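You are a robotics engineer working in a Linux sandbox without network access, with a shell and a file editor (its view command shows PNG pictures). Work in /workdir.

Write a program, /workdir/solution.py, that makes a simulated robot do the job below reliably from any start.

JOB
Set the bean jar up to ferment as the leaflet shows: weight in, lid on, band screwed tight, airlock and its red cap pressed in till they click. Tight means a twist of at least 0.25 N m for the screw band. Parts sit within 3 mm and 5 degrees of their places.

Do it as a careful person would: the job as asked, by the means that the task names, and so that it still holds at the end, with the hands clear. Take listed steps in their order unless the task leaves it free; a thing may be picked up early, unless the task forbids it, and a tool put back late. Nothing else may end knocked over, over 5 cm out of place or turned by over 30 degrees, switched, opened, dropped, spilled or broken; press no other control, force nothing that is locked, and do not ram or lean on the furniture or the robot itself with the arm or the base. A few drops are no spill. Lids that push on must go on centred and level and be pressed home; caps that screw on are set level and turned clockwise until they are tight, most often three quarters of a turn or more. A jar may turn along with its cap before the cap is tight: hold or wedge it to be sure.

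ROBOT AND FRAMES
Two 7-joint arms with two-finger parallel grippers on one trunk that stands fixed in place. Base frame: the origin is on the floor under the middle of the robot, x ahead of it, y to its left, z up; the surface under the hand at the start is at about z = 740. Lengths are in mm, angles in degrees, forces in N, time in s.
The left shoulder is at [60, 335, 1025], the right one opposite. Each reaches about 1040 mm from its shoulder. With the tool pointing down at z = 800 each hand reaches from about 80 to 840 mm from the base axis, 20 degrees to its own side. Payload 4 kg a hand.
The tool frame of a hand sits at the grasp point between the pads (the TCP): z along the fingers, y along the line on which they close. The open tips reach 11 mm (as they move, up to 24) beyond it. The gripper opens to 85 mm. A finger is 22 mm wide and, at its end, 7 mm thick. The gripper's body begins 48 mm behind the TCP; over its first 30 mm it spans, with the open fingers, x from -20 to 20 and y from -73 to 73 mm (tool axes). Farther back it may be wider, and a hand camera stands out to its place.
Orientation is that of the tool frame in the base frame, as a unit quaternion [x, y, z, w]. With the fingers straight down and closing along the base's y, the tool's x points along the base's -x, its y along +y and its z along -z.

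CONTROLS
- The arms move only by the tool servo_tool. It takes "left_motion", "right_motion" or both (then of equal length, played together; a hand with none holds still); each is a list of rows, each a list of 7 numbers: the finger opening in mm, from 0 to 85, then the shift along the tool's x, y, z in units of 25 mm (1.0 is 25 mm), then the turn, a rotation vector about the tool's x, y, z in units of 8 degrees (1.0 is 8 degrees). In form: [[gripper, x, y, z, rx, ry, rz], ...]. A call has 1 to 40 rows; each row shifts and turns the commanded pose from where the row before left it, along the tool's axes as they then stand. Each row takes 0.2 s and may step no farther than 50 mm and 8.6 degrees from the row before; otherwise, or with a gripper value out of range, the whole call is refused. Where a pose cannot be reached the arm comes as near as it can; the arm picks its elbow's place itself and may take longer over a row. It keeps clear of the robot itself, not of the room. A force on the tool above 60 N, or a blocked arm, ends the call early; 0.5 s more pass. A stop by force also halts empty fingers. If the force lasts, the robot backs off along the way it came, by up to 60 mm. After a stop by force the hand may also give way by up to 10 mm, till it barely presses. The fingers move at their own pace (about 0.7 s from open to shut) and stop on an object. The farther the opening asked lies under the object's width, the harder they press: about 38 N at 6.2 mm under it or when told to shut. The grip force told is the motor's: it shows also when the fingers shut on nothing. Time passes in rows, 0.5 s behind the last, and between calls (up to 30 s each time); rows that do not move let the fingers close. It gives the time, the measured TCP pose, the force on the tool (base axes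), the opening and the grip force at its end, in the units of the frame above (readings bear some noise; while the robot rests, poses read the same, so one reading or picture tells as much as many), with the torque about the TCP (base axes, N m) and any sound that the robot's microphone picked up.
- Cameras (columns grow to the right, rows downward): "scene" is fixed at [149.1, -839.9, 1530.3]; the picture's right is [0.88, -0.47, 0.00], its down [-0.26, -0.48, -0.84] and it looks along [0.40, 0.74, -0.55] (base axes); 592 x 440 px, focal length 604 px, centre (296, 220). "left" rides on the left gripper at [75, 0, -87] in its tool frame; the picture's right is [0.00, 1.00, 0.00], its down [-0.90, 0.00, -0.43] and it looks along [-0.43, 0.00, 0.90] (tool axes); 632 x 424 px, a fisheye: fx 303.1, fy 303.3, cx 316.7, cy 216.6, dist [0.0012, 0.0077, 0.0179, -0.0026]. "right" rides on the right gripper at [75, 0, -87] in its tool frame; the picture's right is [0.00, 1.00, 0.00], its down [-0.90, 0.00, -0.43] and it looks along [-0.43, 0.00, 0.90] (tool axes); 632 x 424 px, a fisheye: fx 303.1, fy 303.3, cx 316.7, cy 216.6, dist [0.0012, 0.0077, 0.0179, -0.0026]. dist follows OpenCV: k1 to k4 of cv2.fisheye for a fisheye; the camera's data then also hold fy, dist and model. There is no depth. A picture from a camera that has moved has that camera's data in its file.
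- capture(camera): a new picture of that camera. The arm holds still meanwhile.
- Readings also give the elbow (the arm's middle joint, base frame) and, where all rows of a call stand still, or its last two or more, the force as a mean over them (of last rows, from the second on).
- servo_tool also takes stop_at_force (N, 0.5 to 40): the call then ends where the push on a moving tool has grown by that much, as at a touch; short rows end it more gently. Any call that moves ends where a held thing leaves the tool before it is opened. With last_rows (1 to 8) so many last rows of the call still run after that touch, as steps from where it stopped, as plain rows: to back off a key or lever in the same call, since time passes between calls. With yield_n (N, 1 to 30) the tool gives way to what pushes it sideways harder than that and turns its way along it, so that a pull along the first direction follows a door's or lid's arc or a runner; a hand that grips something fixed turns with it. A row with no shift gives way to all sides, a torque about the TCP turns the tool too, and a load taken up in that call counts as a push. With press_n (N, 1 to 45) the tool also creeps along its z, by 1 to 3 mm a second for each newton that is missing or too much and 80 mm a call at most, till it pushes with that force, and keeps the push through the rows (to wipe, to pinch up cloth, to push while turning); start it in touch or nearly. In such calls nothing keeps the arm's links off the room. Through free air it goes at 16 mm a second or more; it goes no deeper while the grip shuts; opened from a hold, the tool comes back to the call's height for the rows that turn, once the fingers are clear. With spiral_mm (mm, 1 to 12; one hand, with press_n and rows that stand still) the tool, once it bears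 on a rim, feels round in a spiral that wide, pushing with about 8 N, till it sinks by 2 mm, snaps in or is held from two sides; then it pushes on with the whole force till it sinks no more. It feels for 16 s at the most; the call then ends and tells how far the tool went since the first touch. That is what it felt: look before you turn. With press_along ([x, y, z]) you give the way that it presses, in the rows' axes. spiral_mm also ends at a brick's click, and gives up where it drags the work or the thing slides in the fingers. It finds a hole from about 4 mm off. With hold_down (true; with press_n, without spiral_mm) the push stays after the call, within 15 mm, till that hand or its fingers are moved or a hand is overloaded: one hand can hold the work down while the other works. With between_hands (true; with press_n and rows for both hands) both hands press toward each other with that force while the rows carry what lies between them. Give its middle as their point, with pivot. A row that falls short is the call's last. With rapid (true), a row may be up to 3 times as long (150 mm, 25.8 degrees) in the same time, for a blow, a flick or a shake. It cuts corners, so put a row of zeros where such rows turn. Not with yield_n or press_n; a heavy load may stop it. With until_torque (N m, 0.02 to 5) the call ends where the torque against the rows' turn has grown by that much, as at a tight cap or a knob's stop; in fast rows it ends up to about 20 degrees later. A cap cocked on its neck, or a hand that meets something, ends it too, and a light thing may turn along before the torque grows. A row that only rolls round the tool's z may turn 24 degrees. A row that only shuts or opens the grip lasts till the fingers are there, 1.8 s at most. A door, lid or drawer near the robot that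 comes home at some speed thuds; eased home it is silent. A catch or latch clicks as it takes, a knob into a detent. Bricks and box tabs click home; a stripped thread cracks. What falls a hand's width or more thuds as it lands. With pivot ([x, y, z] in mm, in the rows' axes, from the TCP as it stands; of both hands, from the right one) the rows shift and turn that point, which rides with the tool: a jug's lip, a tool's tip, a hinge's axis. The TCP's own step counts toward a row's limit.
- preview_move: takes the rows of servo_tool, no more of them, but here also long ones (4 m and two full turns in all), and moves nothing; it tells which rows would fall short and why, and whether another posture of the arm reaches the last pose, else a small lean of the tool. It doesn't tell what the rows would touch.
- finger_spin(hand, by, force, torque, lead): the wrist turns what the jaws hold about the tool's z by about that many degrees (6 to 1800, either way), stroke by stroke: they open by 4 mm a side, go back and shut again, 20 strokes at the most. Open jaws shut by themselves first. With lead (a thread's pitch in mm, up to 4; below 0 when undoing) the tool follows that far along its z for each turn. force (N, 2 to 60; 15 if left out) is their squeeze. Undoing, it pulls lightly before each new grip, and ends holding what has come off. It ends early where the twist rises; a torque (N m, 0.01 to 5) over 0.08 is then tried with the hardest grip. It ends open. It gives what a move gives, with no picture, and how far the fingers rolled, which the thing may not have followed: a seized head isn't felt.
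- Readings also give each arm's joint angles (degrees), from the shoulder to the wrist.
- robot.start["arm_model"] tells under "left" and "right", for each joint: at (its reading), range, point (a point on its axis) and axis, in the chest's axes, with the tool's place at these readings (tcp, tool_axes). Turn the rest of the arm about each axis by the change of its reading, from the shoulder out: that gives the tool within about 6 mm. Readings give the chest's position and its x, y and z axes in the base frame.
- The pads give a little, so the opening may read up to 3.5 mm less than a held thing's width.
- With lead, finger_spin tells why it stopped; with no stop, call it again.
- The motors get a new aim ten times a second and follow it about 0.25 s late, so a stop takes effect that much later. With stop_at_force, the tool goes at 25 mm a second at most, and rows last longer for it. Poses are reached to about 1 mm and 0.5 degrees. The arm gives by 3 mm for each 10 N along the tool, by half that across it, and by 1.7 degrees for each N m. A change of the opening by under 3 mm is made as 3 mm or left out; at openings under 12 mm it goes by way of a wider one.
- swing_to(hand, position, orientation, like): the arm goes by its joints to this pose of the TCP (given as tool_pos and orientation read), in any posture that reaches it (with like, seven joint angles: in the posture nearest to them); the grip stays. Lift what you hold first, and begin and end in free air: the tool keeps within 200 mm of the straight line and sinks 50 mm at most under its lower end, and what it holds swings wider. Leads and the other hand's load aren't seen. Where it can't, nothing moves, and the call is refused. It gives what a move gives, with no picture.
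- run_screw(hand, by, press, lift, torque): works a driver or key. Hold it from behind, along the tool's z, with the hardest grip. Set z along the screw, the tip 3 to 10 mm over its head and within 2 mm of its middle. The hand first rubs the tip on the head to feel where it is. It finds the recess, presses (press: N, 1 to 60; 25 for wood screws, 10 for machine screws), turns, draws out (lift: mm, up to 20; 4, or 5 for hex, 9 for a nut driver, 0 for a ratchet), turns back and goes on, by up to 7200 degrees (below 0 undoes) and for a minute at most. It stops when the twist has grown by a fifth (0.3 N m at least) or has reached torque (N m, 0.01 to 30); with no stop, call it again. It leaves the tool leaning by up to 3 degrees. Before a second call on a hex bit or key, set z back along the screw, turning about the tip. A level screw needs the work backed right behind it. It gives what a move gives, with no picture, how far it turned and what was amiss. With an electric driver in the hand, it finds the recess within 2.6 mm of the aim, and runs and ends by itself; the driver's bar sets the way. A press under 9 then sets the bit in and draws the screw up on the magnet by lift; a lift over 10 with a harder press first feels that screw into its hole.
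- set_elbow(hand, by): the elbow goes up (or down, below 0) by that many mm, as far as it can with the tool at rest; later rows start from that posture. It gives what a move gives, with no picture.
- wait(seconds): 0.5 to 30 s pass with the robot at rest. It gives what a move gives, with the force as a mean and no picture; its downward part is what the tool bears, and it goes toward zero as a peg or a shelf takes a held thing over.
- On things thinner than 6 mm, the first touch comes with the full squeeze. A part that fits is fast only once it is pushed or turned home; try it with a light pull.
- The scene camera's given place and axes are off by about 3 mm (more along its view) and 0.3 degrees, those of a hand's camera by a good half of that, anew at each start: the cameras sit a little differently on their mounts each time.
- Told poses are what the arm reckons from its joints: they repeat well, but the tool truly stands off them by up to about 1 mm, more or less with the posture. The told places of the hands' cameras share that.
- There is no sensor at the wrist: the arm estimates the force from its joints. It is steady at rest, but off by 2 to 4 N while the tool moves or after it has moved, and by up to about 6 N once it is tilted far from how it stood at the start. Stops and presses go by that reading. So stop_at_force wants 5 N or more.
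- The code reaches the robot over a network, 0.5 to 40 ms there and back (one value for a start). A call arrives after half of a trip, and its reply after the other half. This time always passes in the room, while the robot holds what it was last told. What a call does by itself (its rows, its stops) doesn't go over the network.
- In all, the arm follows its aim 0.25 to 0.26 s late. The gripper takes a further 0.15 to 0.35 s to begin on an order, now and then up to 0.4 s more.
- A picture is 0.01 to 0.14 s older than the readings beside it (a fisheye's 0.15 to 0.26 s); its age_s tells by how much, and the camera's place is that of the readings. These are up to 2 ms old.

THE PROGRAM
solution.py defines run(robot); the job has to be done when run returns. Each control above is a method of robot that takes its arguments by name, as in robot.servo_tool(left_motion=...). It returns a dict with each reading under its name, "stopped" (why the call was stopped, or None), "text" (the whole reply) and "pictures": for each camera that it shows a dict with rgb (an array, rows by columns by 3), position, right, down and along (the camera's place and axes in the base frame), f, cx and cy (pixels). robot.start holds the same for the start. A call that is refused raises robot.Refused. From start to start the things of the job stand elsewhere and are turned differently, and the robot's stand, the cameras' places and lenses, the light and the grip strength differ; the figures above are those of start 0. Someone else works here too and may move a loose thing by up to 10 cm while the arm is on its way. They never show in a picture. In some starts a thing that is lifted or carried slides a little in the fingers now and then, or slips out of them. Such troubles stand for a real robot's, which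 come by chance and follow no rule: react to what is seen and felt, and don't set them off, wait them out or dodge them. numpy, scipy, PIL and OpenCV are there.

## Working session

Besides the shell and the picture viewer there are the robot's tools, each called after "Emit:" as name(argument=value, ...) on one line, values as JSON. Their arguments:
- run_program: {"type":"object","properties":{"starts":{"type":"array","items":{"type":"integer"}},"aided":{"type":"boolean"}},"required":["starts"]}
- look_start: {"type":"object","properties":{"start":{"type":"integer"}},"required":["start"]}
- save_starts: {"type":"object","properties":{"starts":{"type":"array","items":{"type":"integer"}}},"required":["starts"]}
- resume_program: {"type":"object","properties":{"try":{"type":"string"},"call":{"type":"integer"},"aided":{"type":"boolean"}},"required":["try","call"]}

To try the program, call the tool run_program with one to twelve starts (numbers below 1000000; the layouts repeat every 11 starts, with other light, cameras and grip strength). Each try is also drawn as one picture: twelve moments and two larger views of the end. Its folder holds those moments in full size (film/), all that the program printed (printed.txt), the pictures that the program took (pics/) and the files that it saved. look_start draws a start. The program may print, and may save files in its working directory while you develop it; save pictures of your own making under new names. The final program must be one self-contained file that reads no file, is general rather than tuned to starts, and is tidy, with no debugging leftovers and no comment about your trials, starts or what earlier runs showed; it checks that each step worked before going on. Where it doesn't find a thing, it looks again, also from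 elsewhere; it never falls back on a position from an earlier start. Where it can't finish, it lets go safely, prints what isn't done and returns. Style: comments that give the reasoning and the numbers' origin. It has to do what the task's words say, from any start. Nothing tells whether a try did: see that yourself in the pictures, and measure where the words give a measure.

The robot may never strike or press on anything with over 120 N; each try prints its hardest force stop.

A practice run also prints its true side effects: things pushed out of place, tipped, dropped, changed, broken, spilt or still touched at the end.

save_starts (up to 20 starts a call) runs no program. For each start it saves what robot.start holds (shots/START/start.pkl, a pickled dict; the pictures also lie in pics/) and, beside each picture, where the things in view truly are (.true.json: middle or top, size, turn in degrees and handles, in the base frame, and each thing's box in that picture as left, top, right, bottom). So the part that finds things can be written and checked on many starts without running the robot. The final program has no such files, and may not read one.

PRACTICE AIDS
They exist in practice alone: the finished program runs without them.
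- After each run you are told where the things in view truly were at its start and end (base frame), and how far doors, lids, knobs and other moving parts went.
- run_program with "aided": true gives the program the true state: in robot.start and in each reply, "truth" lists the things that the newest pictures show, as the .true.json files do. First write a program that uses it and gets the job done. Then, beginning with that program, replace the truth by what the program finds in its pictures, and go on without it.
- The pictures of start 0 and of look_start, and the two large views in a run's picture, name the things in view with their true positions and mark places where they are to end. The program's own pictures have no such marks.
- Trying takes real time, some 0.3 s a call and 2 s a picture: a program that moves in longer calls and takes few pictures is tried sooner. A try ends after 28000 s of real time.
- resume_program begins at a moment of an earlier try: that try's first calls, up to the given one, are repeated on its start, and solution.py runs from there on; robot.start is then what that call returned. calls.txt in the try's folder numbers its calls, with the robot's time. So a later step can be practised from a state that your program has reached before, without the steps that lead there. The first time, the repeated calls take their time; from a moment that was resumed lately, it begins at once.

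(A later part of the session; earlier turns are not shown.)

```bash
cd /workdir && cat src/a_base.py && cat src/c_arm.py
```

```text
"""Sets a jar of beans up to ferment: weight, lid, screw band, airlock, red cap.

The hand cameras find each thing roughly by its colour, then exactly by fitting its outline.
The right hand brings the jar to where both hands reach and holds it, while the left hand puts
the weight, the lid and the band on and screws the band tight. The right hand then presses the
airlock and its cap in and takes the jar back. Each step is checked by sight, touch or sound,
and is tried again, from wherever things lie by then, if it has not worked.

Lengths are in mm, angles in degrees, forces in N; places are in the base frame.
"""
import itertools
from collections import namedtuple
from contextlib import suppress
from operator import attrgetter

import cv2
import numpy as np
from scipy.ndimage import distance_transform_edt, gaussian_filter1d, uniform_filter1d
from scipy.spatial.distance import cdist
from scipy.spatial.transform import Rotation

TABLE = 740.0            # height of the table top
BOARD = TABLE + 8        # top of the two boards that the parts lie on
UP = np.array([0.0, 0.0, 1.0])
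FLAT = np.array([1.0, 1.0, 0.0])

# A round thing's place: its middle and its axis, from its foot to its top.
Pose = namedtuple("Pose", "centre axis")


class Trouble(Exception):
    """A step did not work out; the message says how."""


class Unreachable(Trouble):
    """A thing cannot be seen or got at."""


# ---------------------------------------------------------------- geometry

def vec(*values):
    return np.array(values, float)


def norm(v):
    return float(np.linalg.norm(v))


def unit(v):
    return v / (np.linalg.norm(v, axis=-1, keepdims=True) + 1e-12)


def angle(a, b):
    return float(np.degrees(np.arccos(np.clip(unit(a) @ unit(b), -1, 1))))


def heading(azimuth):
    return vec(np.cos(np.radians(azimuth)), np.sin(np.radians(azimuth)), 0)


def azimuth_of(v):
    return float(np.degrees(np.arctan2(v[1], v[0])))


def turn(axis, degrees):
    return Rotation.from_rotvec(unit(axis) * np.radians(degrees)).as_matrix()


def turn_onto(a, b):
    """The smallest rotation that takes direction a to direction b."""
    return turn(np.cross(a, b), angle(a, b))


def frame_of(axis):
    """A right-handed frame (in columns) whose z is the given axis."""
    x = unit(np.cross(np.eye(3)[np.argmin(np.abs(axis))], axis))
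    return np.column_stack([x, np.cross(axis, x), axis])


def tool_frame(camera_side, lean=0.0, toward=0.0):
    """Fingers down with the camera (the tool's x) on the side of one azimuth,
    then leaned so that the fingers point toward another."""
    x = heading(camera_side)
    return turn(heading(toward - 90), lean) @ np.column_stack([x, np.cross(-UP, x), -UP])


def ramp(x, zero, one):
    return np.clip((x - zero) / (one - zero), 0, 1)


# ---------------------------------------------------------------- the hand

def tip_reach(opening):
    """How far the finger tips reach past the TCP: 11 open and 24 shut, on the
    arc of the 57 mm links that carry them."""
    return -32.85 + np.sqrt(57.15 ** 2 - (opening / 2 - 5.85) ** 2)


def hand_boxes(opening):
    """The hand as boxes (low corner, high corner) in the tool frame, camera last. The sizes
    are from the robot's description and from how the hands look in the pictures."""
    y, z = opening / 2, tip_reach(opening)
    finger = [(11, y, y + 7.5, z - 38, z),                    # pad
              (7.5, y + 7, y + 13, z - 40, z - 6),            # its backing
              (20, y + 1, y + 30, -75, z - 38),               # knuckle
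              (14, y + 20, min(73, y + 56), -90, z - 45)]     # outer link
    boxes = []
    for half, inner, outer, back, front in finger:
        boxes += [[(-half, inner, back), (half, outer, front)],
                  [(-half, -outer, back), (half, -inner, front)]]
    boxes += [[(-20, -45, -70), (20, 45, -58)],               # palm
              [(-38, -45, -170), (38, 45, -68)],              # body
              [(-57, -20, -120), (-30, 20, -80)],             # cable block
              [(-46, -46, -340), (46, 46, -150)],             # wrist
              [(30, -46, -170), (83, 46, -133)],              # housing behind the camera
              [(35, -16, -114), (99, 16, -79)]]               # camera
    return np.array(boxes, float)


def box_points(boxes):
    """Points spread over the boxes, 12 mm apart at most."""
    grids = [np.meshgrid(*[np.linspace(a, b, int((b - a) / 12) + 2) for a, b in zip(*box)])
             for box in boxes]
    return np.vstack([np.stack(grid, -1).reshape(-1, 3) for grid in grids])


# ---------------------------------------------------------------- the things

class Shape:
    """A solid of revolution. Its outline lists (radius, height) anticlockwise from
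    the foot. rests lists the tilts at which it can lie still, the usual one first.
    Above dark_from it is black."""

    def __init__(self, name, colour, outline, rests=(0,), dark_from=np.inf):
        self.name, self.colour, self.rests = name, colour, rests
        self.corners = np.array(outline, float)
        self.radius, self.height = self.corners.max(0)
        self.corners[:, 1] -= self.height / 2
        self.dark_from = dark_from - self.height / 2
        self.faces = np.roll(self.corners, -1, 0) - self.corners
        self.normals = unit(self.faces[:, ::-1] * [1, -1])
        self.dark = self.corners[:, 1] + self.faces[:, 1] / 2 > self.dark_from
        # The section, in 0.1 mm cells, is shrunk a little: a ray that only
        # grazes the surface must count as free.
        cells = np.round((self.corners + [0, self.height / 2 + 1]) * 10).astype(np.int32)
        section = np.zeros((int(self.height * 10) + 21, int(self.radius * 10) + 11), np.uint8)
        self.section = cv2.erode(cv2.fillPoly(section, [cells], 1), np.ones((7, 7))) > 0
        rings = [(i, a) for i, (r, _) in enumerate(self.corners) if r > 0
                 for a in np.linspace(0, 2 * np.pi, max(16, int(r * 2.5)), endpoint=False)]
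        self.ring, self.ring_angle = (np.array(column) for column in zip(*rings))
        walls = [(i, t) for i, face in enumerate(self.faces) if face[1] > 0.9
                 for t in np.linspace(0, 1, 2 * int(norm(face) / 2.5 + 1) + 1)[1::2]]
        self.wall, self.wall_part = (np.array(column) for column in zip(*walls))

    def resting(self, place, ground, tilt=0, azimuth=0):
        """Its pose on level ground, with its axis tilted toward an azimuth."""
        cos, sin, _ = heading(tilt)
        rise = np.max(self.corners @ [sin, -cos])
        return Pose(vec(*place[:2], ground + rise), cos * UP + sin * heading(azimuth))

    @staticmethod
    def spin(flat, angles):
        return np.column_stack([flat[:, 0] * np.cos(angles), flat[:, 0] * np.sin(angles), flat[:, 1]])

    def inside(self, points):
        r = (np.hypot(points[..., 0], points[..., 1]) * 10).astype(int)
        h = ((points[..., 2] + self.height / 2 + 1) * 10).astype(int)
        rows, columns = self.section.shape
        return self.section[np.clip(h, 0, rows - 1), np.minimum(r, columns - 1)]

    def edges(self, eye):
        """The edges seen from eye, all in the shape's own frame: points, directions
        across the edge (away from its face), whether that face is black, and
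        whether the other side has another colour."""
        # Rings, where two faces meet.
        i, a = self.ring, self.ring_angle
        points = self.spin(self.corners[i], a)
        after, before = (np.sum(self.spin(self.normals[j], a) * (eye - points), 1) > 0
                         for j in (i, i - 1))
        into_face = self.spin(np.where(after[:, None], self.faces[i], -self.faces[i - 1]), a)
        across = unit(np.cross(np.column_stack([-np.sin(a), np.cos(a), 0 * a]), eye - points))
        across *= -np.sign(np.sum(across * into_face, 1))[:, None]
        keep = after | before
        found = [(points[keep], across[keep], self.dark[np.where(after, i, i - 1)][keep],
                  (after & before)[keep], (self.dark[i] != self.dark[i - 1])[keep])]
        # Flanks, where the line of sight grazes a wall.
        flat = self.corners[self.wall] + self.faces[self.wall] * self.wall_part[:, None]
        normal = self.normals[self.wall]
        cos = (flat[:, 0] - normal[:, 1] * (eye[2] - flat[:, 1]) / normal[:, 0]) / (norm(eye[:2]) + 1e-9)
        keep = np.abs(cos) < 1
        no = np.zeros(keep.sum(), bool)
        for side in (1, -1):
            a = np.arctan2(eye[1], eye[0]) + side * np.arccos(cos[keep])
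            found.append((self.spin(flat[keep], a), self.spin(normal[keep], a),
                          self.dark[self.wall][keep], no, no))
        points, across, dark, crease, two_tone = (np.concatenate(column) for column in zip(*found))
        steps = np.arange(1, np.hypot(2 * self.radius, self.height), 1.5)[:, None]
        toward_eye = unit(eye - points)[:, None] * steps
        seen = ~self.inside(points[:, None] + toward_eye).any(1)
        behind = (points + 0.7 * across)[:, None] - toward_eye
        hit = self.inside(behind)
        hit_dark = behind[np.arange(len(points)), hit.argmax(1), 2] > self.dark_from + 0.1
        contrast = np.where(crease, two_tone, ~hit.any(1) | (hit_dark != dark))
        return points[seen], across[seen], dark[seen], contrast[seen]

    def cloud(self, pose):
        """Points on the surface, 4 mm apart, for keeping the hand clear of it."""
        flat = np.vstack([corner + face * t for corner, face in zip(self.corners, self.faces)
                          for t in np.arange(0, 1, 4 / norm(face))])
        angles = np.linspace(0, 2 * np.pi, int(self.radius * 1.5), endpoint=False)
        points = self.spin(np.repeat(flat, len(angles), 0), np.tile(angles, len(flat)))
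        return pose.centre + points @ frame_of(pose.axis).T


# Outlines as measured on the parts. Overturned, the weight and the lid lean on their
# rim and their knob, at the slope of the line that joins the two.
WEIGHT = Shape("weight", "blue", [(0, 0), (20.5, 0), (22, 1.5), (22, 8), (20, 10), (7, 10),
                                  (7, 24), (5, 26), (0, 26)], rests=(0, 90, 133, 180))
LID = Shape("lid", "pale", [(4.5, 6), (18, 6), (18, 0), (20, 0), (23, 6), (26, 6), (26, 9), (10, 9),
                            (10, 23), (5.5, 23)], rests=(0, 139, 180), dark_from=9)
GROMMET = Shape("grommet", "dark", [(5.5, 0), (10, 0), (10, 14), (5.5, 14)])
BAND = Shape("screw band", "gold", [(28, 0), (30.5, 0), (31, 17), (30, 18), (21.7, 18), (21.7, 16),
                                    (28, 16)], rests=(0, 90, 180))
AIRLOCK = Shape("airlock", "pale", [(0, 0), (4.5, 0), (4.5, 17.5), (8, 17.5), (8, 30.5), (15.6, 38.5),
                                    (15.6, 93), (13.6, 93), (13.6, 40), (0, 40)], rests=(90,))
CAP = Shape("red cap", "red", [(16.2, 0), (19, 0), (19, 14), (18, 15), (0, 15), (0, 13), (16.2, 13)],
            rests=(0, 90, 180))
JAR = Shape("jar", "glass", [(0, 0), (29, 0), (31, 3), (31, 104), (26, 116), (26, 135), (23.5, 135),
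                             (23.5, 100), (0, 100)])
PEG = Shape("peg", "dark", [(0, 0), (11, 0), (11, 20), (0, 20)])


# ---------------------------------------------------------------- the arms

UPPER_ARM, FOREARM, WRIST_TO_TCP = 420.8, 314.4, 309.0      # between the joints of the arm's model
REACH = UPPER_ARM + FOREARM - 14            # shoulder to wrist, short of a stretched elbow


def lean_of(rotation):
    return angle(rotation[:, 2], -UP)


def is_level(rotation):
    return lean_of(rotation) > 60


class Chain:
    """An arm's kinematics, from the robot's own model of it."""

    def __init__(self, model, chest, chest_axes):
        self.at, self.range = np.array(model["at"], float), np.array(model["range"], float)
        self.points = chest + np.array(model["point"], float) @ chest_axes
        self.axes = unit(np.array(model["axis"], float) @ chest_axes)
        self.tcp = chest + np.array(model["tcp"], float) @ chest_axes
        self.tool = Rotation.from_matrix((np.array(model["tool_axes"], float) @ chest_axes).T).as_matrix()
        self.shoulder = self.points[1]
        self.roll_sign = np.sign(self.axes[6] @ self.tool[:, 2])

    def forward(self, joints):
        """The tool's pose, and a point and the axis of each joint."""
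        turns = Rotation.from_rotvec(self.axes * np.radians(joints - self.at)[:, None]).as_matrix()
        rotation, origin, points, axes = np.eye(3), np.zeros(3), np.empty((7, 3)), np.empty((7, 3))
        for i in range(7):
            points[i], axes[i] = rotation @ self.points[i] + origin, rotation @ self.axes[i]
            rotation = rotation @ turns[i]
            origin = points[i] - rotation @ self.points[i]
        return rotation @ self.tcp + origin, rotation @ self.tool, points, axes

    def stretch(self, position, rotation):
        return norm(position - WRIST_TO_TCP * rotation[:, 2] - self.shoulder)

    def elbow(self, position, rotation):
        """The elbow's place when it is 15 degrees off its highest, well clear of the table."""
        line = position - WRIST_TO_TCP * rotation[:, 2] - self.shoulder
        along = (UPPER_ARM ** 2 - FOREARM ** 2 + norm(line) ** 2) / (2 * norm(line))
        line = unit(line)
        out = turn(line, -15 * np.sign(self.shoulder[1])) @ unit(UP - line * line[2])
        return self.shoulder + along * line + np.sqrt(max(UPPER_ARM ** 2 - along ** 2, 0)) * out

    def posture(self, position, rotation):
        """Joint angles for the pose with that elbow, or None. Of the two ways to bend
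        the wrist, a level hand takes the one that leaves the last joint more room."""
        if not 255 < self.stretch(position, rotation) < REACH + 4:
            return None
        elbow, joints = self.elbow(position, rotation), vec(0, 40, -15, 100, 0, 30, 0)
        for _ in range(80):
            at, facing, points, axes = self.forward(joints)
            side = unit(np.cross(points[5] - points[1], points[3] - points[1]))
            error = np.r_[position - at, 300 * Rotation.from_matrix(rotation @ facing.T).as_rotvec(),
                          side @ (elbow - points[3])]
            if np.abs(error).max() < 0.5:
                ways = [(way + 180) % 360 - 180
                        for way in (joints, joints * [1, 1, 1, 1, 1, -1, 1] + [0, 0, 0, 0, 180, 0, 180])]
                joints = min(ways, key=lambda way: abs(way[6 if is_level(rotation) else 4]))
                return joints if abs(joints[5]) < self.range[5, 1] - 3 else None
            jacobian = np.vstack([np.cross(axes, at - points).T, 300 * axes.T,
                                  np.cross(axes, points[3] - points) @ side * (np.arange(7) < 3)])
            change = np.degrees(jacobian.T @ np.linalg.solve(jacobian @ jacobian.T + 100 * np.eye(7), error))
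            joints = joints + change * min(1, 25 / np.abs(change).max())
        return None

    def at_ease(self, position, rotation):
        """Whether the pose leaves the elbow and the last joint room to move either way,
        with the wrist still bent as it is with the fingers down."""
        if not 300 < self.stretch(position, rotation) < REACH:
            return False
        joints = self.posture(position, rotation)
        return joints is not None and joints[5] > 15 and abs(joints[6]) < self.range[6, 1] - 13


class Arm:
    """One arm with its hand and camera. position, rotation and opening are what it was
    last told; rows add to these, not to the measured pose."""

    def __init__(self, robot, readings, side):
        self.robot, self.readings, self.side = robot, readings, side
        self.chain = Chain(robot.start["arm_model"][side], np.array(readings["chest position"], float),
                           np.array(readings["chest axes"], float))
        self.outward = float(np.sign(self.chain.shoulder[1]))
        self.rest = vec(440, 280 * self.outward, 1020), tool_frame(0)       # out of the other arm's way
        self.position, self.rotation, _ = self.measured()
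        self.opening = 85.0
        self.level = False                  # whether the wrist is bent for a level hand
        self.mount = self.cast = self.other = None
        self.load = None                    # (shape, its pose in the tool frame) of what is held
        self.lost = None                    # (shape, where it was) of what last slipped out
        self.clicked = False

    def reading(self, name):
        return np.array(self.readings[f"{self.side}_{name}"], float)

    def measured(self):
        return (self.reading("tool_pos"), Rotation.from_quat(self.reading("orientation")).as_matrix(),
                float(self.reading("gripper_width")))

    def call(self, control, **arguments):
        try:
            reply = getattr(self.robot, control)(**arguments)
        except self.robot.Refused as refusal:
            self.take_over()
            raise Trouble(f"the robot refused a move of the {self.side} arm: {refusal}") from None
        self.readings.update(reply)
        self.clicked |= any(word in str(reply.get("heard")) for word in ("snap", "click"))
        stopped = str(reply["stopped"])
        slipped = "left the tool" in stopped and f"{self.other.side} hand" not in stopped
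        if self.load and (slipped or self.measured()[2] < 3):
            self.lost, self.load = (self.load[0], self.holding().centre), None
            self.take_over()
            raise Trouble(f"the {self.lost[0].name} slipped out of the fingers")
        return reply

    def take_over(self):
        """After a call that ended on its own, the arm is told to be where it is."""
        self.position, self.rotation, _ = self.measured()

    def view(self, reply):
        return View(reply["pictures"][self.side], [self.measured(), self.other.measured()], self.mount, self.cast)

    def look(self):
        # A picture is up to 0.26 s old, so the arm has to have been at rest that long.
        self.call("wait", seconds=0.5)
        return self.view(self.call("capture", camera=self.side))

    def within_reach(self, position, rotation):
        """The position, drawn level toward the shoulder as far as it has to be."""
        while self.chain.stretch(position, rotation) > REACH:
            inward = (self.chain.shoulder - position + WRIST_TO_TCP * rotation[:, 2]) * FLAT
            if norm(inward) < 10:
                break
            position = position + 3 * unit(inward)
        return position

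    def roll_to(self, position, rotation):
        """How far to roll about the tool's z on the way to this pose: the way round
        that keeps the last joint within its range."""
        leaned = turn_onto(self.rotation[:, 2], rotation[:, 2]) @ self.rotation
        roll = azimuth_of(leaned.T @ rotation[:, 0])
        goal = self.chain.posture(position, rotation) if abs(roll) > 20 else None
        if goal is None:
            return roll
        now = self.reading("joint angles")
        last = (goal[6] + (0 if goal[5] * now[5] > 0 else 180) + 180) % 360 - 180
        wanted = self.chain.roll_sign * (last - now[6])
        return min((roll, roll - 360, roll + 360), key=lambda way: abs(way - wanted))

    def course(self, corners, rotation, step=40.0):
        """Poses a row apart through the corners, with the turn spread over the level
        part of the way. A row may turn 8.6 degrees."""
        lean_axis = np.cross(self.rotation[:, 2], rotation[:, 2])
        lean, roll = angle(self.rotation[:, 2], rotation[:, 2]), self.roll_to(corners[-1], rotation)
        corners = [self.position, *corners]
        legs = np.diff(corners, axis=0)
        shares = np.linalg.norm(legs * FLAT, axis=1) + 1e-3 * np.linalg.norm(legs, axis=1) + 1e-9
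        shares /= shares.sum()
        poses, done = [], 0.0
        for corner, leg, share in zip(corners, legs, shares):
            rows = int(max(norm(leg) / step, share * np.hypot(lean, roll) / 7.5) + 0.999) or 1
            for part in np.arange(1, rows + 1) / rows:
                t = done + share * part
                facing = turn(lean_axis, lean * t) @ self.rotation @ turn(UP, roll * t)
                poses.append((corner + leg * part, facing))
            done += share
        return poses

    def follow(self, poses, touch=None, pressing=False):
        """Runs through the poses. With touch (N) it ends at a contact and tells whether it did.
        A hand that is pressing on something is not expected to arrive."""
        for first in range(0, len(poses), 40):
            rows = []
            for position, rotation in poses[first:first + 40]:
                shift = (position - self.position) @ self.rotation / 25
                twist = Rotation.from_matrix(self.rotation.T @ rotation).as_rotvec(degrees=True) / 8
                rows.append([float(value) for value in (self.opening, *shift, *twist)])
                self.position, self.rotation = position, rotation
            arguments = {f"{self.side}_motion": rows, **({"stop_at_force": touch} if touch else {})}
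            stopped = self.call("servo_tool", **arguments)["stopped"]
            if stopped:
                self.take_over()
                # The jolt of a click may stop the arm, and so may easing off the part afterwards.
                if (touch and "force" in stopped) or (pressing and self.clicked):
                    return True
                raise Trouble(f"the {self.side} arm was stopped: {stopped}")
        # At 3 mm for 10 N, a push just short of a touch leaves the tool that far behind.
        position, rotation, _ = self.measured()
        off = norm(position - self.position) > 6 or angle(rotation[:, 2], self.rotation[:, 2]) > 4
        if off and not pressing:
            self.take_over()
            if not touch:
                raise Trouble(f"the {self.side} arm did not get where it was sent")
        return off

    def move(self, position, rotation=None, step=40.0, **options):
        return self.follow(self.course([position], self.rotation if rotation is None else rotation, step), **options)

    def shift(self, by, step=20.0, **options):
        return self.move(self.position + by, step=step, **options)

    def fingers(self, opening):
        """Opens or shuts the hand and gives the width that it came to."""
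        self.opening = float(min(opening, 85))
        if opening > 0:
            self.load = None
        self.follow([(self.position, self.rotation)], pressing=True)
        return self.measured()[2]

    def swing(self, position, rotation):
        """To the pose by the joints. Between fingers down and fingers level, rows would
        let the elbow sink onto the table."""
        joints = self.chain.posture(position, rotation)
        if joints is None:
            raise Trouble(f"the {self.side} arm has no posture for its next step")
        reply = self.call("swing_to", hand=self.side, position=position.tolist(), like=joints.tolist(),
                          orientation=Rotation.from_matrix(rotation).as_quat().tolist())
        self.take_over()
        if reply["stopped"] or norm(self.position - position) > 8:
            raise Trouble(f"the {self.side} arm was stopped in a swing: {reply['stopped']}")
        self.level = is_level(rotation)

    def mind_elbow(self):
        """Rows let the elbow wander round the line from shoulder to wrist; this brings it back up."""
        sag = self.chain.elbow(self.position, self.rotation)[2] - self.reading("elbow")[2]
        if sag > 40:
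            self.call("set_elbow", hand=self.side, by=float(sag))

    def holding(self):
        """The pose of what is held, in the base frame."""
        position, rotation, _ = self.measured()
        return Pose(position + rotation @ self.load[1].centre, rotation @ self.load[1].axis)

    def hold(self, shape, pose):
        """Notes what is held. The pads centre it between them and square it to their faces."""
        position, rotation, _ = self.measured()
        between = vec(1, 0, 1)
        self.load = shape, Pose((pose.centre - position) @ rotation * between, unit(pose.axis @ rotation * between))

    def holds(self, shape):
        return self.load is not None and self.load[0] is shape

    def spans(self, width):
        """Whether the shut fingers have that width between them. It may read 3.5 mm less."""
        return -4 < self.measured()[2] - width < 3

    def boxes(self):
        """The hand and what it holds."""
        boxes = hand_boxes(self.measured()[2])
        if self.load:
            points = self.load[0].cloud(self.load[1])
            boxes = np.vstack([boxes, [[points.min(0), points.max(0)]]])
        return boxes

    def cloud(self):
        position, rotation, opening = self.measured()
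        return position + box_points(hand_boxes(opening)) @ rotation.T

    def bearing(self, place):
        return azimuth_of(place - self.chain.shoulder)


def clearance(boxes, position, rotation, points):
    """How near the boxes of a hand at this pose come to any of the points (60 at most)."""
    local = (points - position) @ rotation
    local = local[((local > boxes[:, 0].min(0) - 60) & (local < boxes[:, 1].max(0) + 60)).all(1)]
    if not len(local):
        return 60.0
    outside = np.maximum(boxes[:, :1] - local, local - boxes[:, 1:])
    gaps = np.linalg.norm(np.maximum(outside, 0), axis=2) + np.minimum(outside.max(2), 0)
    return float(min(gaps.min(), 60.0))


def lowest(boxes, position, rotation):
    """The height of the lowest corner of the boxes."""
    return position[2] + (boxes * rotation[2]).min(1).sum(1).min()
```

```bash
cd /workdir && cat dev/roll.py && cat dev/t17.py && python3 dev/t17.py 45 | cut -c1-170 | head -130
```

```text
# ======== development: drops the airlock over and over to measure how far it rolls (not part of the final program)
_FL = dict(high=list(WRIST_FLIP),
           low=[(vec(580, -330, 860), tool_frame(0, 20, 0)), (vec(640, -330, 870), tool_frame(15, 50, 15)), (vec(560, -300, 875), LEVEL)])
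_R = dict(drop=None)
_grasp0 = Job.plan_grasp
def _pg(self, arm, shape, pose):
    if _R['drop'] and shape is AIRLOCK:
        kind, phase, at = _R['drop']; _R['drop'] = None
        _logf[0].write('ROLL %s %d from %s to %s dist %.0f\n' % (kind, phase, at, pose.centre, norm((pose.centre - at) * FLAT)))
    return _grasp0(self, arm, shape, pose)
Job.plan_grasp = _pg
def _run0(robot):
    job = Job(robot); arm = job.right
    rng = np.random.default_rng(int(robot.start['pictures']['left']['rgb'].astype(np.int64).sum()) % 100000)
    for step in (job.survey, job.hold_jar, job.leave_jar): job.manage(step)
    def take():
        try: job.pick_up(arm, AIRLOCK)
        except Unreachable:
            job.make_room(arm, AIRLOCK); raise
    for k in range(19):
        if not job.manage(take, 4):
            print('DONE LOST', k, _R['drop']); break
        if k == 18: break
        kind, phase = ('low', 'high')[k % 2], (k // 2) % 3
        poses = [(p + vec(*rng.uniform(-8, 8, 2), 0), r) for p, r in _FL[kind]]
        def drop():
            job.travel(arm, *poses[0])
            for pose in poses[1:phase + 1]: arm.swing(*pose)
            at = arm.holding().centre
            robot.servo_tool(right_motion=[[55, 0, 0, 0, 0, 0, 0]] * 3)
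            _R['drop'] = kind, phase, at
            arm.lost, arm.load = (AIRLOCK, at), None
            arm.fingers(85)
        try: drop()
        except Trouble: pass
        try:
            if not arm.level and lean_of(arm.rotation) > 35: arm.swing(*poses[0])
            job.recover()
        except Trouble: pass
_print1 = print
def print(*a):
    t = ' '.join(map(str, a))
    if 'TROUBLE' in t: _logf[0].write(t + '\n')
    else: _print1(t)
import glob,re,sys,collections,numpy as np
D=collections.defaultdict(list)
for r in sys.argv[1:]:
  for d in sorted(glob.glob('/workdir/runs/%03d_*'%int(r))):
    for l in open(d+'/log.txt'):
        m=re.match(r'ROLL (\w+) (\d) from \[(.*?)\] to \[(.*?)\] dist (\d+)',l)
        if m:
            a,b=(np.array(m.group(k).split(),float) for k in (3,4)); D[m.group(1),m.group(2)].append((int(m.group(5)),b-a))
        m=re.match(r"DONE LOST \d+ \('(\w+)', (\d)",l)
        if m: D[m.group(1),m.group(2)].append((999,np.zeros(3)))
for k in sorted(D): print(k,len(D[k]),' '.join('%d'%d for d,_ in sorted(D[k],key=lambda t:t[0])),'| far:',' '.join('(%d,%d)'%tuple(v[:2]) for d,v in D[k] if 150<d<999))
('high', '0') 20 7 9 16 23 32 38 43 50 68 68 77 99 106 112 112 125 152 999 999 999 | far: (151,17)
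('high', '1') 14 103 110 121 128 146 172 174 178 199 214 226 264 266 267 | far: (197,-83) (264,35) (171,2) (191,52) (175,-30) (173,-14) (236,117) (-37,-263) (183,-131)
('high', '2') 13 40 42 46 47 49 50 77 81 83 84 99 124 125 | far: 
('low', '0') 22 0 3 7 12 14 30 32 33 33 35 44 58 70 77 95 119 124 148 186 282 999 999 | far: (-83,-166) (-256,116)
('low', '1') 16 11 25 31 32 34 35 36 42 52 52 134 141 144 237 285 999 | far: (-172,227) (196,-132)
('low', '2') 13 43 43 49 52 57 58 61 62 64 66 79 94 186 | far: (-177,54)
```

View /workdir/start0/pics/000_scene.png

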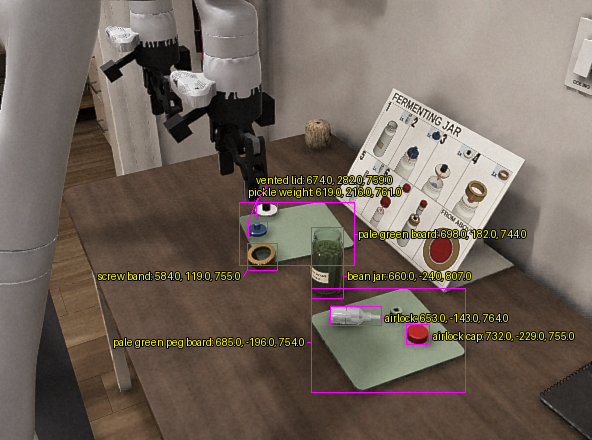

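```bash
cd /workdir && cat dev/crowd.py && cat dev/hook.py && cat lg.sh && cat dev/ed.py
```

```text
# ======== development: lays the cap against the airlock first (not part of the final program)
_survey0 = Job.survey
def _survey(self):
    _survey0(self)
    arm = self.right
    if CAP in self.disturbed: return
    lock = self.locate(arm, AIRLOCK)
    self.pick_up(arm, CAP)
    side = unit(np.cross(lock.axis, UP))
    spots = [lock.centre + 8 * lock.axis + s * 41 * side for s in (1, -1)]
    spot = max(spots, key=lambda p: min([norm((p - q.centre) * FLAT) for s, q in self.places.items() if s is not AIRLOCK] + [norm((p - self.jar) * FLAT)]))
    R = min((tool_frame(azimuth_of(s * side)) for s in (1, -1)), key=lambda R: angle(R[:, 0], heading(0)))
    pos = vec(*spot[:2], BOARD + 9) - R @ arm.load[1].centre
    self.travel(arm, pos + 50 * UP, R)
    arm.move(pos - 9 * UP, step=3, touch=TOUCH)
    self.places[CAP] = arm.holding()
    arm.fingers(46); arm.shift(60 * UP); arm.fingers(85)
    print('DONE crowding', self.places[CAP].centre, lock.centre)
Job.survey = _survey
_plan1 = Job.plan_grasp
def _plan2(self, arm, shape, pose):
    if shape is AIRLOCK and CAP in self.places and norm(self.places[CAP].centre - pose.centre) < 50: raise Unreachable('forced')
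    return _plan1(self, arm, shape, pose)
Job.plan_grasp = _plan2


# ======== development hook (not part of the final program)
import pickle as _pk, traceback as _tb, sys as _sys, time as _time
np.set_printoptions(linewidth=250, formatter={'float_kind': lambda x: '%.1f' % x})
_NM = {WEIGHT: 'pickle weight', LID: 'vented lid', BAND: 'screw band', CAP: 'airlock cap', AIRLOCK: 'airlock', JAR: 'bean jar', GROMMET: 'vented lid'}
_S = dict(n=0, truth={}, t=0, calls=0, fits=[])
_logf = []
_print0 = print
def print(*a):
    if not _logf: _logf.append(open('log.txt', 'w', buffering=1))
    t = ' '.join(map(str, a))
    if t.startswith('Trouble:'): return
    _logf[0].write(t + '\n')
    if any(w in t for w in ('TROUBLE', 'CRASH', 'END t', 'GAVE', 'DONE', 'Not done', 'Done')): _print0(t[-900:] if 'CRASH' in t else t[:150])
def _who(k=2, n=2):
    f = _sys._getframe(k); out = []
    while f and len(out) < n:
        nm = f.f_code.co_name
        if not nm.startswith(('_', '<')) and nm not in ('call', 'follow', 'move', 'shift', 'steer'): out.append(nm)
        f = f.f_back
    return '<'.join(out)
_call0 = Arm.call
def _call(self, control, **a):
    try: r = _call0(self, control, **a)
    except Trouble:
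        _S['calls'] += 1; r = self.readings; _S['t'] = r['time']
        print('%6.1f #%d FAILED CALL %s %s %s pos %s w %s | %s | %s' % (_S['t'], _S['calls'], self.side[0], control, _who(n=3), self.reading('tool_pos'), self.measured()[2], (r.get('stopped') or '')[:60], r.get('heard'))); raise
    _S['t'] = r.get('time', _S['t']); _S['calls'] += 1
    tr = r.get('truth')
    if tr and control == 'capture':
        for t in (tr.get('things', tr) if isinstance(tr, dict) else tr): _S['truth'][t['name']] = dict(t, when=_S['n'])
    if (r.get('stopped') and not (a.get('stop_at_force') and 'as was asked' in r['stopped'] and _who(n=1) in ('put_on', 'set_jar_down', 'put_down', 'click_in'))) or r.get('heard') or control in ('finger_spin', 'set_elbow'):
        print('%6.1f #%d %s %s %s pos %s F %s w %s J %s | %s | %s %s' % (_S['t'], _S['calls'], self.side[0], control, _who(), self.reading('tool_pos'), self.reading('contact_force'), self.measured()[2], self.reading('joint angles').round().astype(int).tolist(), (r.get('stopped') or '').replace('the force on the tool changed by as much as was asked', 'TOUCH')[:60], r.get('heard') or '', r.get('fingers rolled') or ''))
    return r
Arm.call = _call
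_look0 = Arm.look
def _look(self):
    v = _look0(self); v.n = _S['n']
    v.truth = {k: t for k, t in _S['truth'].items() if t['when'] == v.n}
    pic = dict(v.picture); pic['rgb'] = cv2.imencode('.png', pic['rgb'])[1]
    _pk.dump(dict(pic=pic, hands=v.hands, mount=self.mount, cast=self.cast, truth=v.truth, who=_who(), side=self.side, load=self.load and (self.load[0].name, tuple(self.load[1]))), open('v%03d.pkl' % v.n, 'wb'))
    _S['n'] += 1
    return v
Arm.look = _look
def _err(shape, f, views):
    t = None
    for v in views: t = getattr(v, 'truth', {}).get(_NM.get(shape), t)
    if not t: return ''
    return 'err %s' % (f.centre - np.array(t['centre'], float)) + (' tt %s' % t['tilt'] if t.get('tilt') not in (0, 90) else '')
_fit0 = fit
def fit(shape, guess, views, shift, tilt, axes=np.eye(3)):
    f = _fit0(shape, guess, views, shift, tilt, axes)
    print('%6.1f   fit%d %-7s %s v%s s %.2f m %.0f c %s d %s tilt %.1f %s' % (_S['t'], len(_S['fits']), shape.name[-7:], _who(), [getattr(v, 'n', -1) for v in views], f.support, f.merit, f.centre, f.centre - guess.centre, angle(f.axis, UP), _err(shape, f, views)))
    _S['fits'].append(dict(shape=[k for k, s in globals().items() if s is shape][0], guess=(guess.centre, guess.axis), views=[getattr(v, 'n', -1) for v in views], eyes=[v.eye for v in views], shift=shift, tilt=tilt, axes=axes, fit=tuple(f), who=_who()))
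    return f
_find0 = Plan.find
def _find(self, shape, *a, **k):
    f = _find0(self, shape, *a, **k)
    if f.support > 0.6 or 'look_closely' not in _who(n=2): print('%6.1f   find %-7s %s s %.2f c %s %s' % (_S['t'], shape.name[-7:], _who(n=2), f.support, f.centre, _err(shape, f, self.views)))
    return f
Plan.find = _find
_plan0 = Job.plan_grasp
def _plan(self, arm, shape, pose, *a):
    t = _time.process_time(); r = _plan0(self, arm, shape, pose, *a)
    print('%6.1f   grasp %s pos %s cam az %.0f lean %.0f askew %.0f width %.0f (%.1f s)' % (_S['t'], shape.name, r[0], azimuth_of(r[1][:, 0]), angle(r[1][:, 2], -UP), angle(pose.axis @ r[1], GRIPS[shape].axis), r[2], _time.process_time() - t))
    return r
Job.plan_grasp = _plan
_shift0 = Arm.shift
def _shift(self, by, *a, **k):
    if _who(n=1) == 'put_on':
        aim = _sys._getframe(1).f_locals['aim'] - _sys._getframe(1).f_locals['nudge']
        before = foot_of(self.load[0], self.holding()) - aim * FLAT
        r = _shift0(self, by, *a, **k)
        if k.get('touch'): print('%6.1f   DESCENT %s foot %s -> %s' % (_S['t'], self.load[0].name, before, foot_of(self.load[0], self.holding()) - aim * FLAT))
        return r
    r = _shift0(self, by, *a, **k)
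    if _who(n=1) == 'press': print('       press', self.reading('tool_pos'), self.reading('contact_force'))
    return r
Arm.shift = _shift
def _init(self, *a):
    Exception.__init__(self, *a); print('%6.1f #%d TROUBLE %s: %s' % (_S['t'], _S['calls'], _who(), a[0]))
Trouble.__init__ = _init
_run0 = run
def run(robot):
    try: _run0(robot)
    except Trouble: pass
    except Exception: print('CRASH', _tb.format_exc()[-1200:])
    finally:
        _pk.dump(_S['fits'], open('fits.pkl', 'wb')); print('END t %.0f calls %d pics %d' % (_S['t'], _S['calls'], _S['n']))
#!/bin/bash
# lg.sh run[.start] pattern before after width
r=${1%%.*}; s='*'; [[ $1 == *.* ]] && s=start${1##*.}
grep -h -E -B${3:-0} -A${4:-0} "$2" /workdir/runs/$(printf %03d $r)_$s/log.txt | cut -c1-${5:-175}
def sub(f, old, new):
    f='/workdir/src/'+{'a':'a_base.py','b':'b_see.py','c':'c_arm.py','d':'d_job.py'}[f]
    s=open(f).read(); assert s.count(old)==1, (f,old,s.count(old)); open(f,'w').write(s.replace(old,new))
def between(f, start, end, new):
    f='/workdir/src/'+{'a':'a_base.py','b':'b_see.py','c':'c_arm.py','d':'d_job.py'}[f]
    s=open(f).read(); assert s.count(start)==1,(start,s.count(start)); i=s.index(start); j=s.index(end,i+1); open(f,'w').write(s[:i]+new+s[j:])
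```

```bash
cd /workdir && for d in runs/045_*; do echo "== $d"; grep -E "DONE LOST" $d/log.txt $d/printed.txt | head -2 | cut -c1-200; grep -E "TROUBLE" $d/log.txt | tail -4 | cut -c1-200; done
```

```text
== runs/045_start0
runs/045_start0/log.txt:DONE LOST 7 ('low', 0, array([574.9, -326.5, 842.5]))
runs/045_start0/printed.txt:DONE LOST 7 ('low', 0, array([574.9, -326.5, 842.5]))
 941.8 #640 TROUBLE close_views<look_closely: the right hand cannot get a close look
 970.3 #664 TROUBLE close_views<look_closely: the right hand cannot get a close look
 970.3 #664 TROUBLE close_views<look_closely: the right hand cannot get a close look
 994.0 #682 TROUBLE locate<grasp: the airlock is not made out anywhere
== runs/045_start1
runs/045_start1/log.txt:DONE LOST 2 ('high', 0, array([512.6, -352.0, 935.5]))
runs/045_start1/printed.txt:DONE LOST 2 ('high', 0, array([512.6, -352.0, 935.5]))
 348.8 #232 TROUBLE locate<grasp: the airlock is not made out anywhere
 394.6 #260 TROUBLE close_views<look_closely: the right hand cannot get a close look
 394.6 #260 TROUBLE close_views<look_closely: the right hand cannot get a close look
 394.6 #260 TROUBLE locate<grasp: the airlock is not made out anywhere
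== runs/045_start10
runs/045_start10/log.txt:DONE LOST 10 None
runs/045_start10/printed.txt:DONE LOST 10 None
 517.9 #371 TROUBLE plan_grasp<grasp: the right hand cannot get at the airlock
 532.6 #381 TROUBLE plan_grasp<grasp: the right hand cannot get at the airlock
 548.4 #391 TROUBLE plan_grasp<grasp: the right hand cannot get at the airlock
 564.8 #401 TROUBLE plan_grasp<grasp: the right hand cannot get at the airlock
== runs/045_start2
runs/045_start2/log.txt:DONE LOST 9 None
runs/045_start2/printed.txt:DONE LOST 9 None
 539.4 #396 TROUBLE plan_grasp<grasp: the right hand cannot get at the airlock
 553.9 #406 TROUBLE plan_grasp<grasp: the right hand cannot get at the airlock
 568.6 #416 TROUBLE plan_grasp<grasp: the right hand cannot get at the airlock
 582.4 #426 TROUBLE plan_grasp<grasp: the right hand cannot get at the airlock
== runs/045_start3
runs/045_start3/log.txt:DONE LOST 14 ('high', 0, array([511.6, -350.8, 934.8]))
runs/045_start3/printed.txt:DONE LOST 14 ('high', 0, array([511.6, -350.8, 934.8]))
 941.1 #667 TROUBLE locate<grasp: the airlock is not made out anywhere
1002.0 #707 TROUBLE close_views<look_closely: the right hand cannot get a close look
1002.0 #707 TROUBLE close_views<look_closely: the right hand cannot get a close look
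1002.0 #707 TROUBLE locate<grasp: the airlock is not made out anywhere
== runs/045_start4
runs/045_start4/log.txt:DONE LOST 7 ('low', 0, array([573.7, -336.2, 844.9]))
runs/045_start4/printed.txt:DONE LOST 7 ('low', 0, array([573.7, -336.2, 844.9]))
 701.2 #481 TROUBLE close_views<look_closely: the right hand cannot get a close look
 701.2 #481 TROUBLE locate<grasp: the airlock is not made out anywhere
 797.0 #545 TROUBLE close_views<look_closely: the right hand cannot get a close look
 823.4 #563 TROUBLE locate<grasp: the airlock is not made out anywhere
== runs/045_start5
 362.5 #248 TROUBLE grasp<pick_up: the airlock is no longer where it was
 558.6 #391 TROUBLE plan_grasp<grasp: the right hand cannot get at the airlock
== runs/045_start6
 229.9 #171 TROUBLE travel<drop: the airlock slipped out of the fingers
 472.9 #343 TROUBLE grasp<pick_up: the airlock slipped out of the fingers
 799.3 #564 TROUBLE travel<drop: the airlock slipped out of the fingers
== runs/045_start7
runs/045_start7/log.txt:DONE LOST 3 ('low', 1, array([646.9, -333.7, 855.1]))
runs/045_start7/printed.txt:DONE LOST 3 ('low', 1, array([646.9, -333.7, 855.1]))
 509.8 #358 TROUBLE close_views<look_closely: the right hand cannot get a close look
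 578.6 #406 TROUBLE locate<grasp: the airlock is not made out anywhere
 625.8 #434 TROUBLE close_views<look_closely: the right hand cannot get a close look
 714.0 #500 TROUBLE locate<grasp: the airlock is not made out anywhere
== runs/045_start8
runs/045_start8/log.txt:DONE LOST 3 None
runs/045_start8/printed.txt:DONE LOST 3 None
 422.1 #307 TROUBLE grasp<pick_up: the fingers met something on their way to the airlock
 424.8 #309 TROUBLE back_off<recover: the right arm did not get where it was sent
 442.4 #323 TROUBLE grasp<pick_up: the fingers met something on their way to the airlock
 461.6 #338 TROUBLE grasp<pick_up: the fingers met something on their way to the airlock
== runs/045_start9
runs/045_start9/log.txt:DONE LOST 14 ('high', 0, array([522.4, -344.1, 931.8]))
runs/045_start9/printed.txt:DONE LOST 14 ('high', 0, array([522.4, -344.1, 931.8]))
1093.7 #749 TROUBLE locate<grasp: the airlock is not made out anywhere
1172.5 #801 TROUBLE locate<grasp: the airlock is not made out anywhere
1259.9 #859 TROUBLE locate<grasp: the airlock is not made out anywhere
1338.7 #911 TROUBLE locate<grasp: the airlock is not made out anywhere
```

```bash
cd /workdir && for s in 2 10; do echo == $s; grep -E "fit.*airlock look_closely|ROLL|grasp airlock" runs/045_start$s/log.txt | tail -4 | cut -c1-220; done; cat dev/sv.py; sed -n '/def leaflet/,/def [a-k]/p' src/b_see.py | head -50
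```

```text
== 2
ROLL low 1 from [651.9 -330.4 855.6] to [479.7 -103.3 755.6] dist 285
 553.9   fit74 airlock look_closely<locate v[92, 93] s 0.60 m 10 c [479.2 -103.1 754.8] d [-3.0 0.2 -8.8] tilt 88.7 err [0.2 -0.1 -1.2]
 568.6   fit75 airlock look_closely<locate v[94, 95] s 0.59 m 8 c [479.4 -103.2 754.4] d [-2.3 2.4 -9.2] tilt 88.7 err [0.4 -0.2 -1.6]
 582.4   fit76 airlock look_closely<locate v[96, 97] s 0.60 m -6 c [479.2 -103.3 755.5] d [-0.2 4.9 -8.1] tilt 88.1 err [0.2 -0.3 -0.5]
== 10
ROLL high 1 from [603.9 -351.8 966.0] to [868.6 -316.2 755.6] dist 267
 532.6   fit72 airlock look_closely<locate v[89, 90] s 0.81 m 98 c [868.7 -316.1 755.5] d [5.1 -4.9 -8.1] tilt 91.9 err [0.7 0.9 -0.5]
 548.4   fit73 airlock look_closely<locate v[91, 92] s 0.82 m 109 c [868.7 -316.4 755.9] d [-0.0 7.2 -7.7] tilt 92.0 err [0.7 0.6 -0.1]
 564.8   fit74 airlock look_closely<locate v[93, 94] s 0.80 m 90 c [868.6 -316.3 756.3] d [2.4 5.1 -7.3] tilt 91.5 err [0.6 0.7 0.3]
# show views: sv.py run n n n ... (crop centre)
from lab import *
import os
r=sys.argv[1]; ims=[]
for n in sys.argv[2:]:
    v=rview(r,int(n)); im=np.ascontiguousarray(v.picture['rgb'][:,90:540,::-1]); cv2.putText(im,'v%s %s'%(n,v.who),(4,14),0,.45,(0,255,0),1); ims.append(im)
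    print(n,{k[-6:]:(t['centre'],t['tilt']) for k,t in v.truth.items() if 'board' not in k})
if os.path.exists('/workdir/view/a.png'): os.remove('/workdir/view/a.png')
mont(ims,'/workdir/view/a.png',4 if len(ims)!=6 else 3,1)
    def leaflet(self):
        """Points on the leaflet, which leans back from its foot by 0.73 mm a mm up to 265 mm."""
        paper = convex(np.any(list(self.paper.values()), 0))
        columns = [(paper[:, j].argmax(), j) for j in range(0, paper.shape[1], 4) if paper[:, j].any()]
        foot = np.array([self.ground[cell] - [8, 0, 8] for cell in columns]).reshape(-1, 3)
        # White nearer than the boards' middle is the robot's own arm.
        return np.vstack([foot[foot[:, 0] > 700] + [0.73 * rise, 0, rise] for rise in range(0, 270, 10)])
```

```bash
cd /workdir/dev && python3 sv.py 45.10 91 92; cp ../view/a.png ../view/b.png; python3 sv.py 45.2 94 95; python3 - <<'E'
import cv2,numpy as np
a=cv2.imread('/workdir/view/a.png');b=cv2.imread('/workdir/view/b.png')
cv2.imwrite('/workdir/view/c.png',np.vstack([a[:,:900],b[:,:900]]))
E
```

```text
91 {'an jar': ([480.0, -38.0, 807.0], 0), 'weight': ([623.0, 40.0, 758.0], 17), 'ed lid': ([740.0, 145.0, 759.0], 0), 'w band': ([765.0, -12.0, 757.0], 0), 'irlock': ([868.0, -317.0, 756.0], 90), 'ck cap': ([684.0, -246.0, 755.0], 0), 'eaflet': ([1000.0, -176.0, 873.0], 0), 'tebook': ([981.0, -650.0, 746.0], 0)}
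92 {'an jar': ([480.0, -38.0, 807.0], 0), 'weight': ([623.0, 40.0, 758.0], 17), 'ed lid': ([740.0, 145.0, 759.0], 0), 'w band': ([765.0, -12.0, 757.0], 0), 'irlock': ([868.0, -317.0, 756.0], 90), 'ck cap': ([684.0, -246.0, 755.0], 0), 'eaflet': ([1000.0, -176.0, 873.0], 0), 'tebook': ([981.0, -650.0, 746.0], 0)}
94 {'an jar': ([470.0, -50.0, 807.0], 0), 'weight': ([770.0, 90.0, 761.0], 0), 'ed lid': ([627.0, 19.0, 756.0], 13), 'w band': ([669.0, 142.0, 757.0], 0), 'irlock': ([479.0, -103.0, 756.0], 90), 'ck cap': ([708.0, -353.0, 755.0], 0)}
95 {'an jar': ([470.0, -50.0, 807.0], 0), 'weight': ([770.0, 90.0, 761.0], 0), 'ed lid': ([627.0, 19.0, 756.0], 13), 'w band': ([669.0, 142.0, 757.0], 0), 'irlock': ([479.0, -103.0, 756.0], 90), 'ck cap': ([708.0, -353.0, 755.0], 0)}
```

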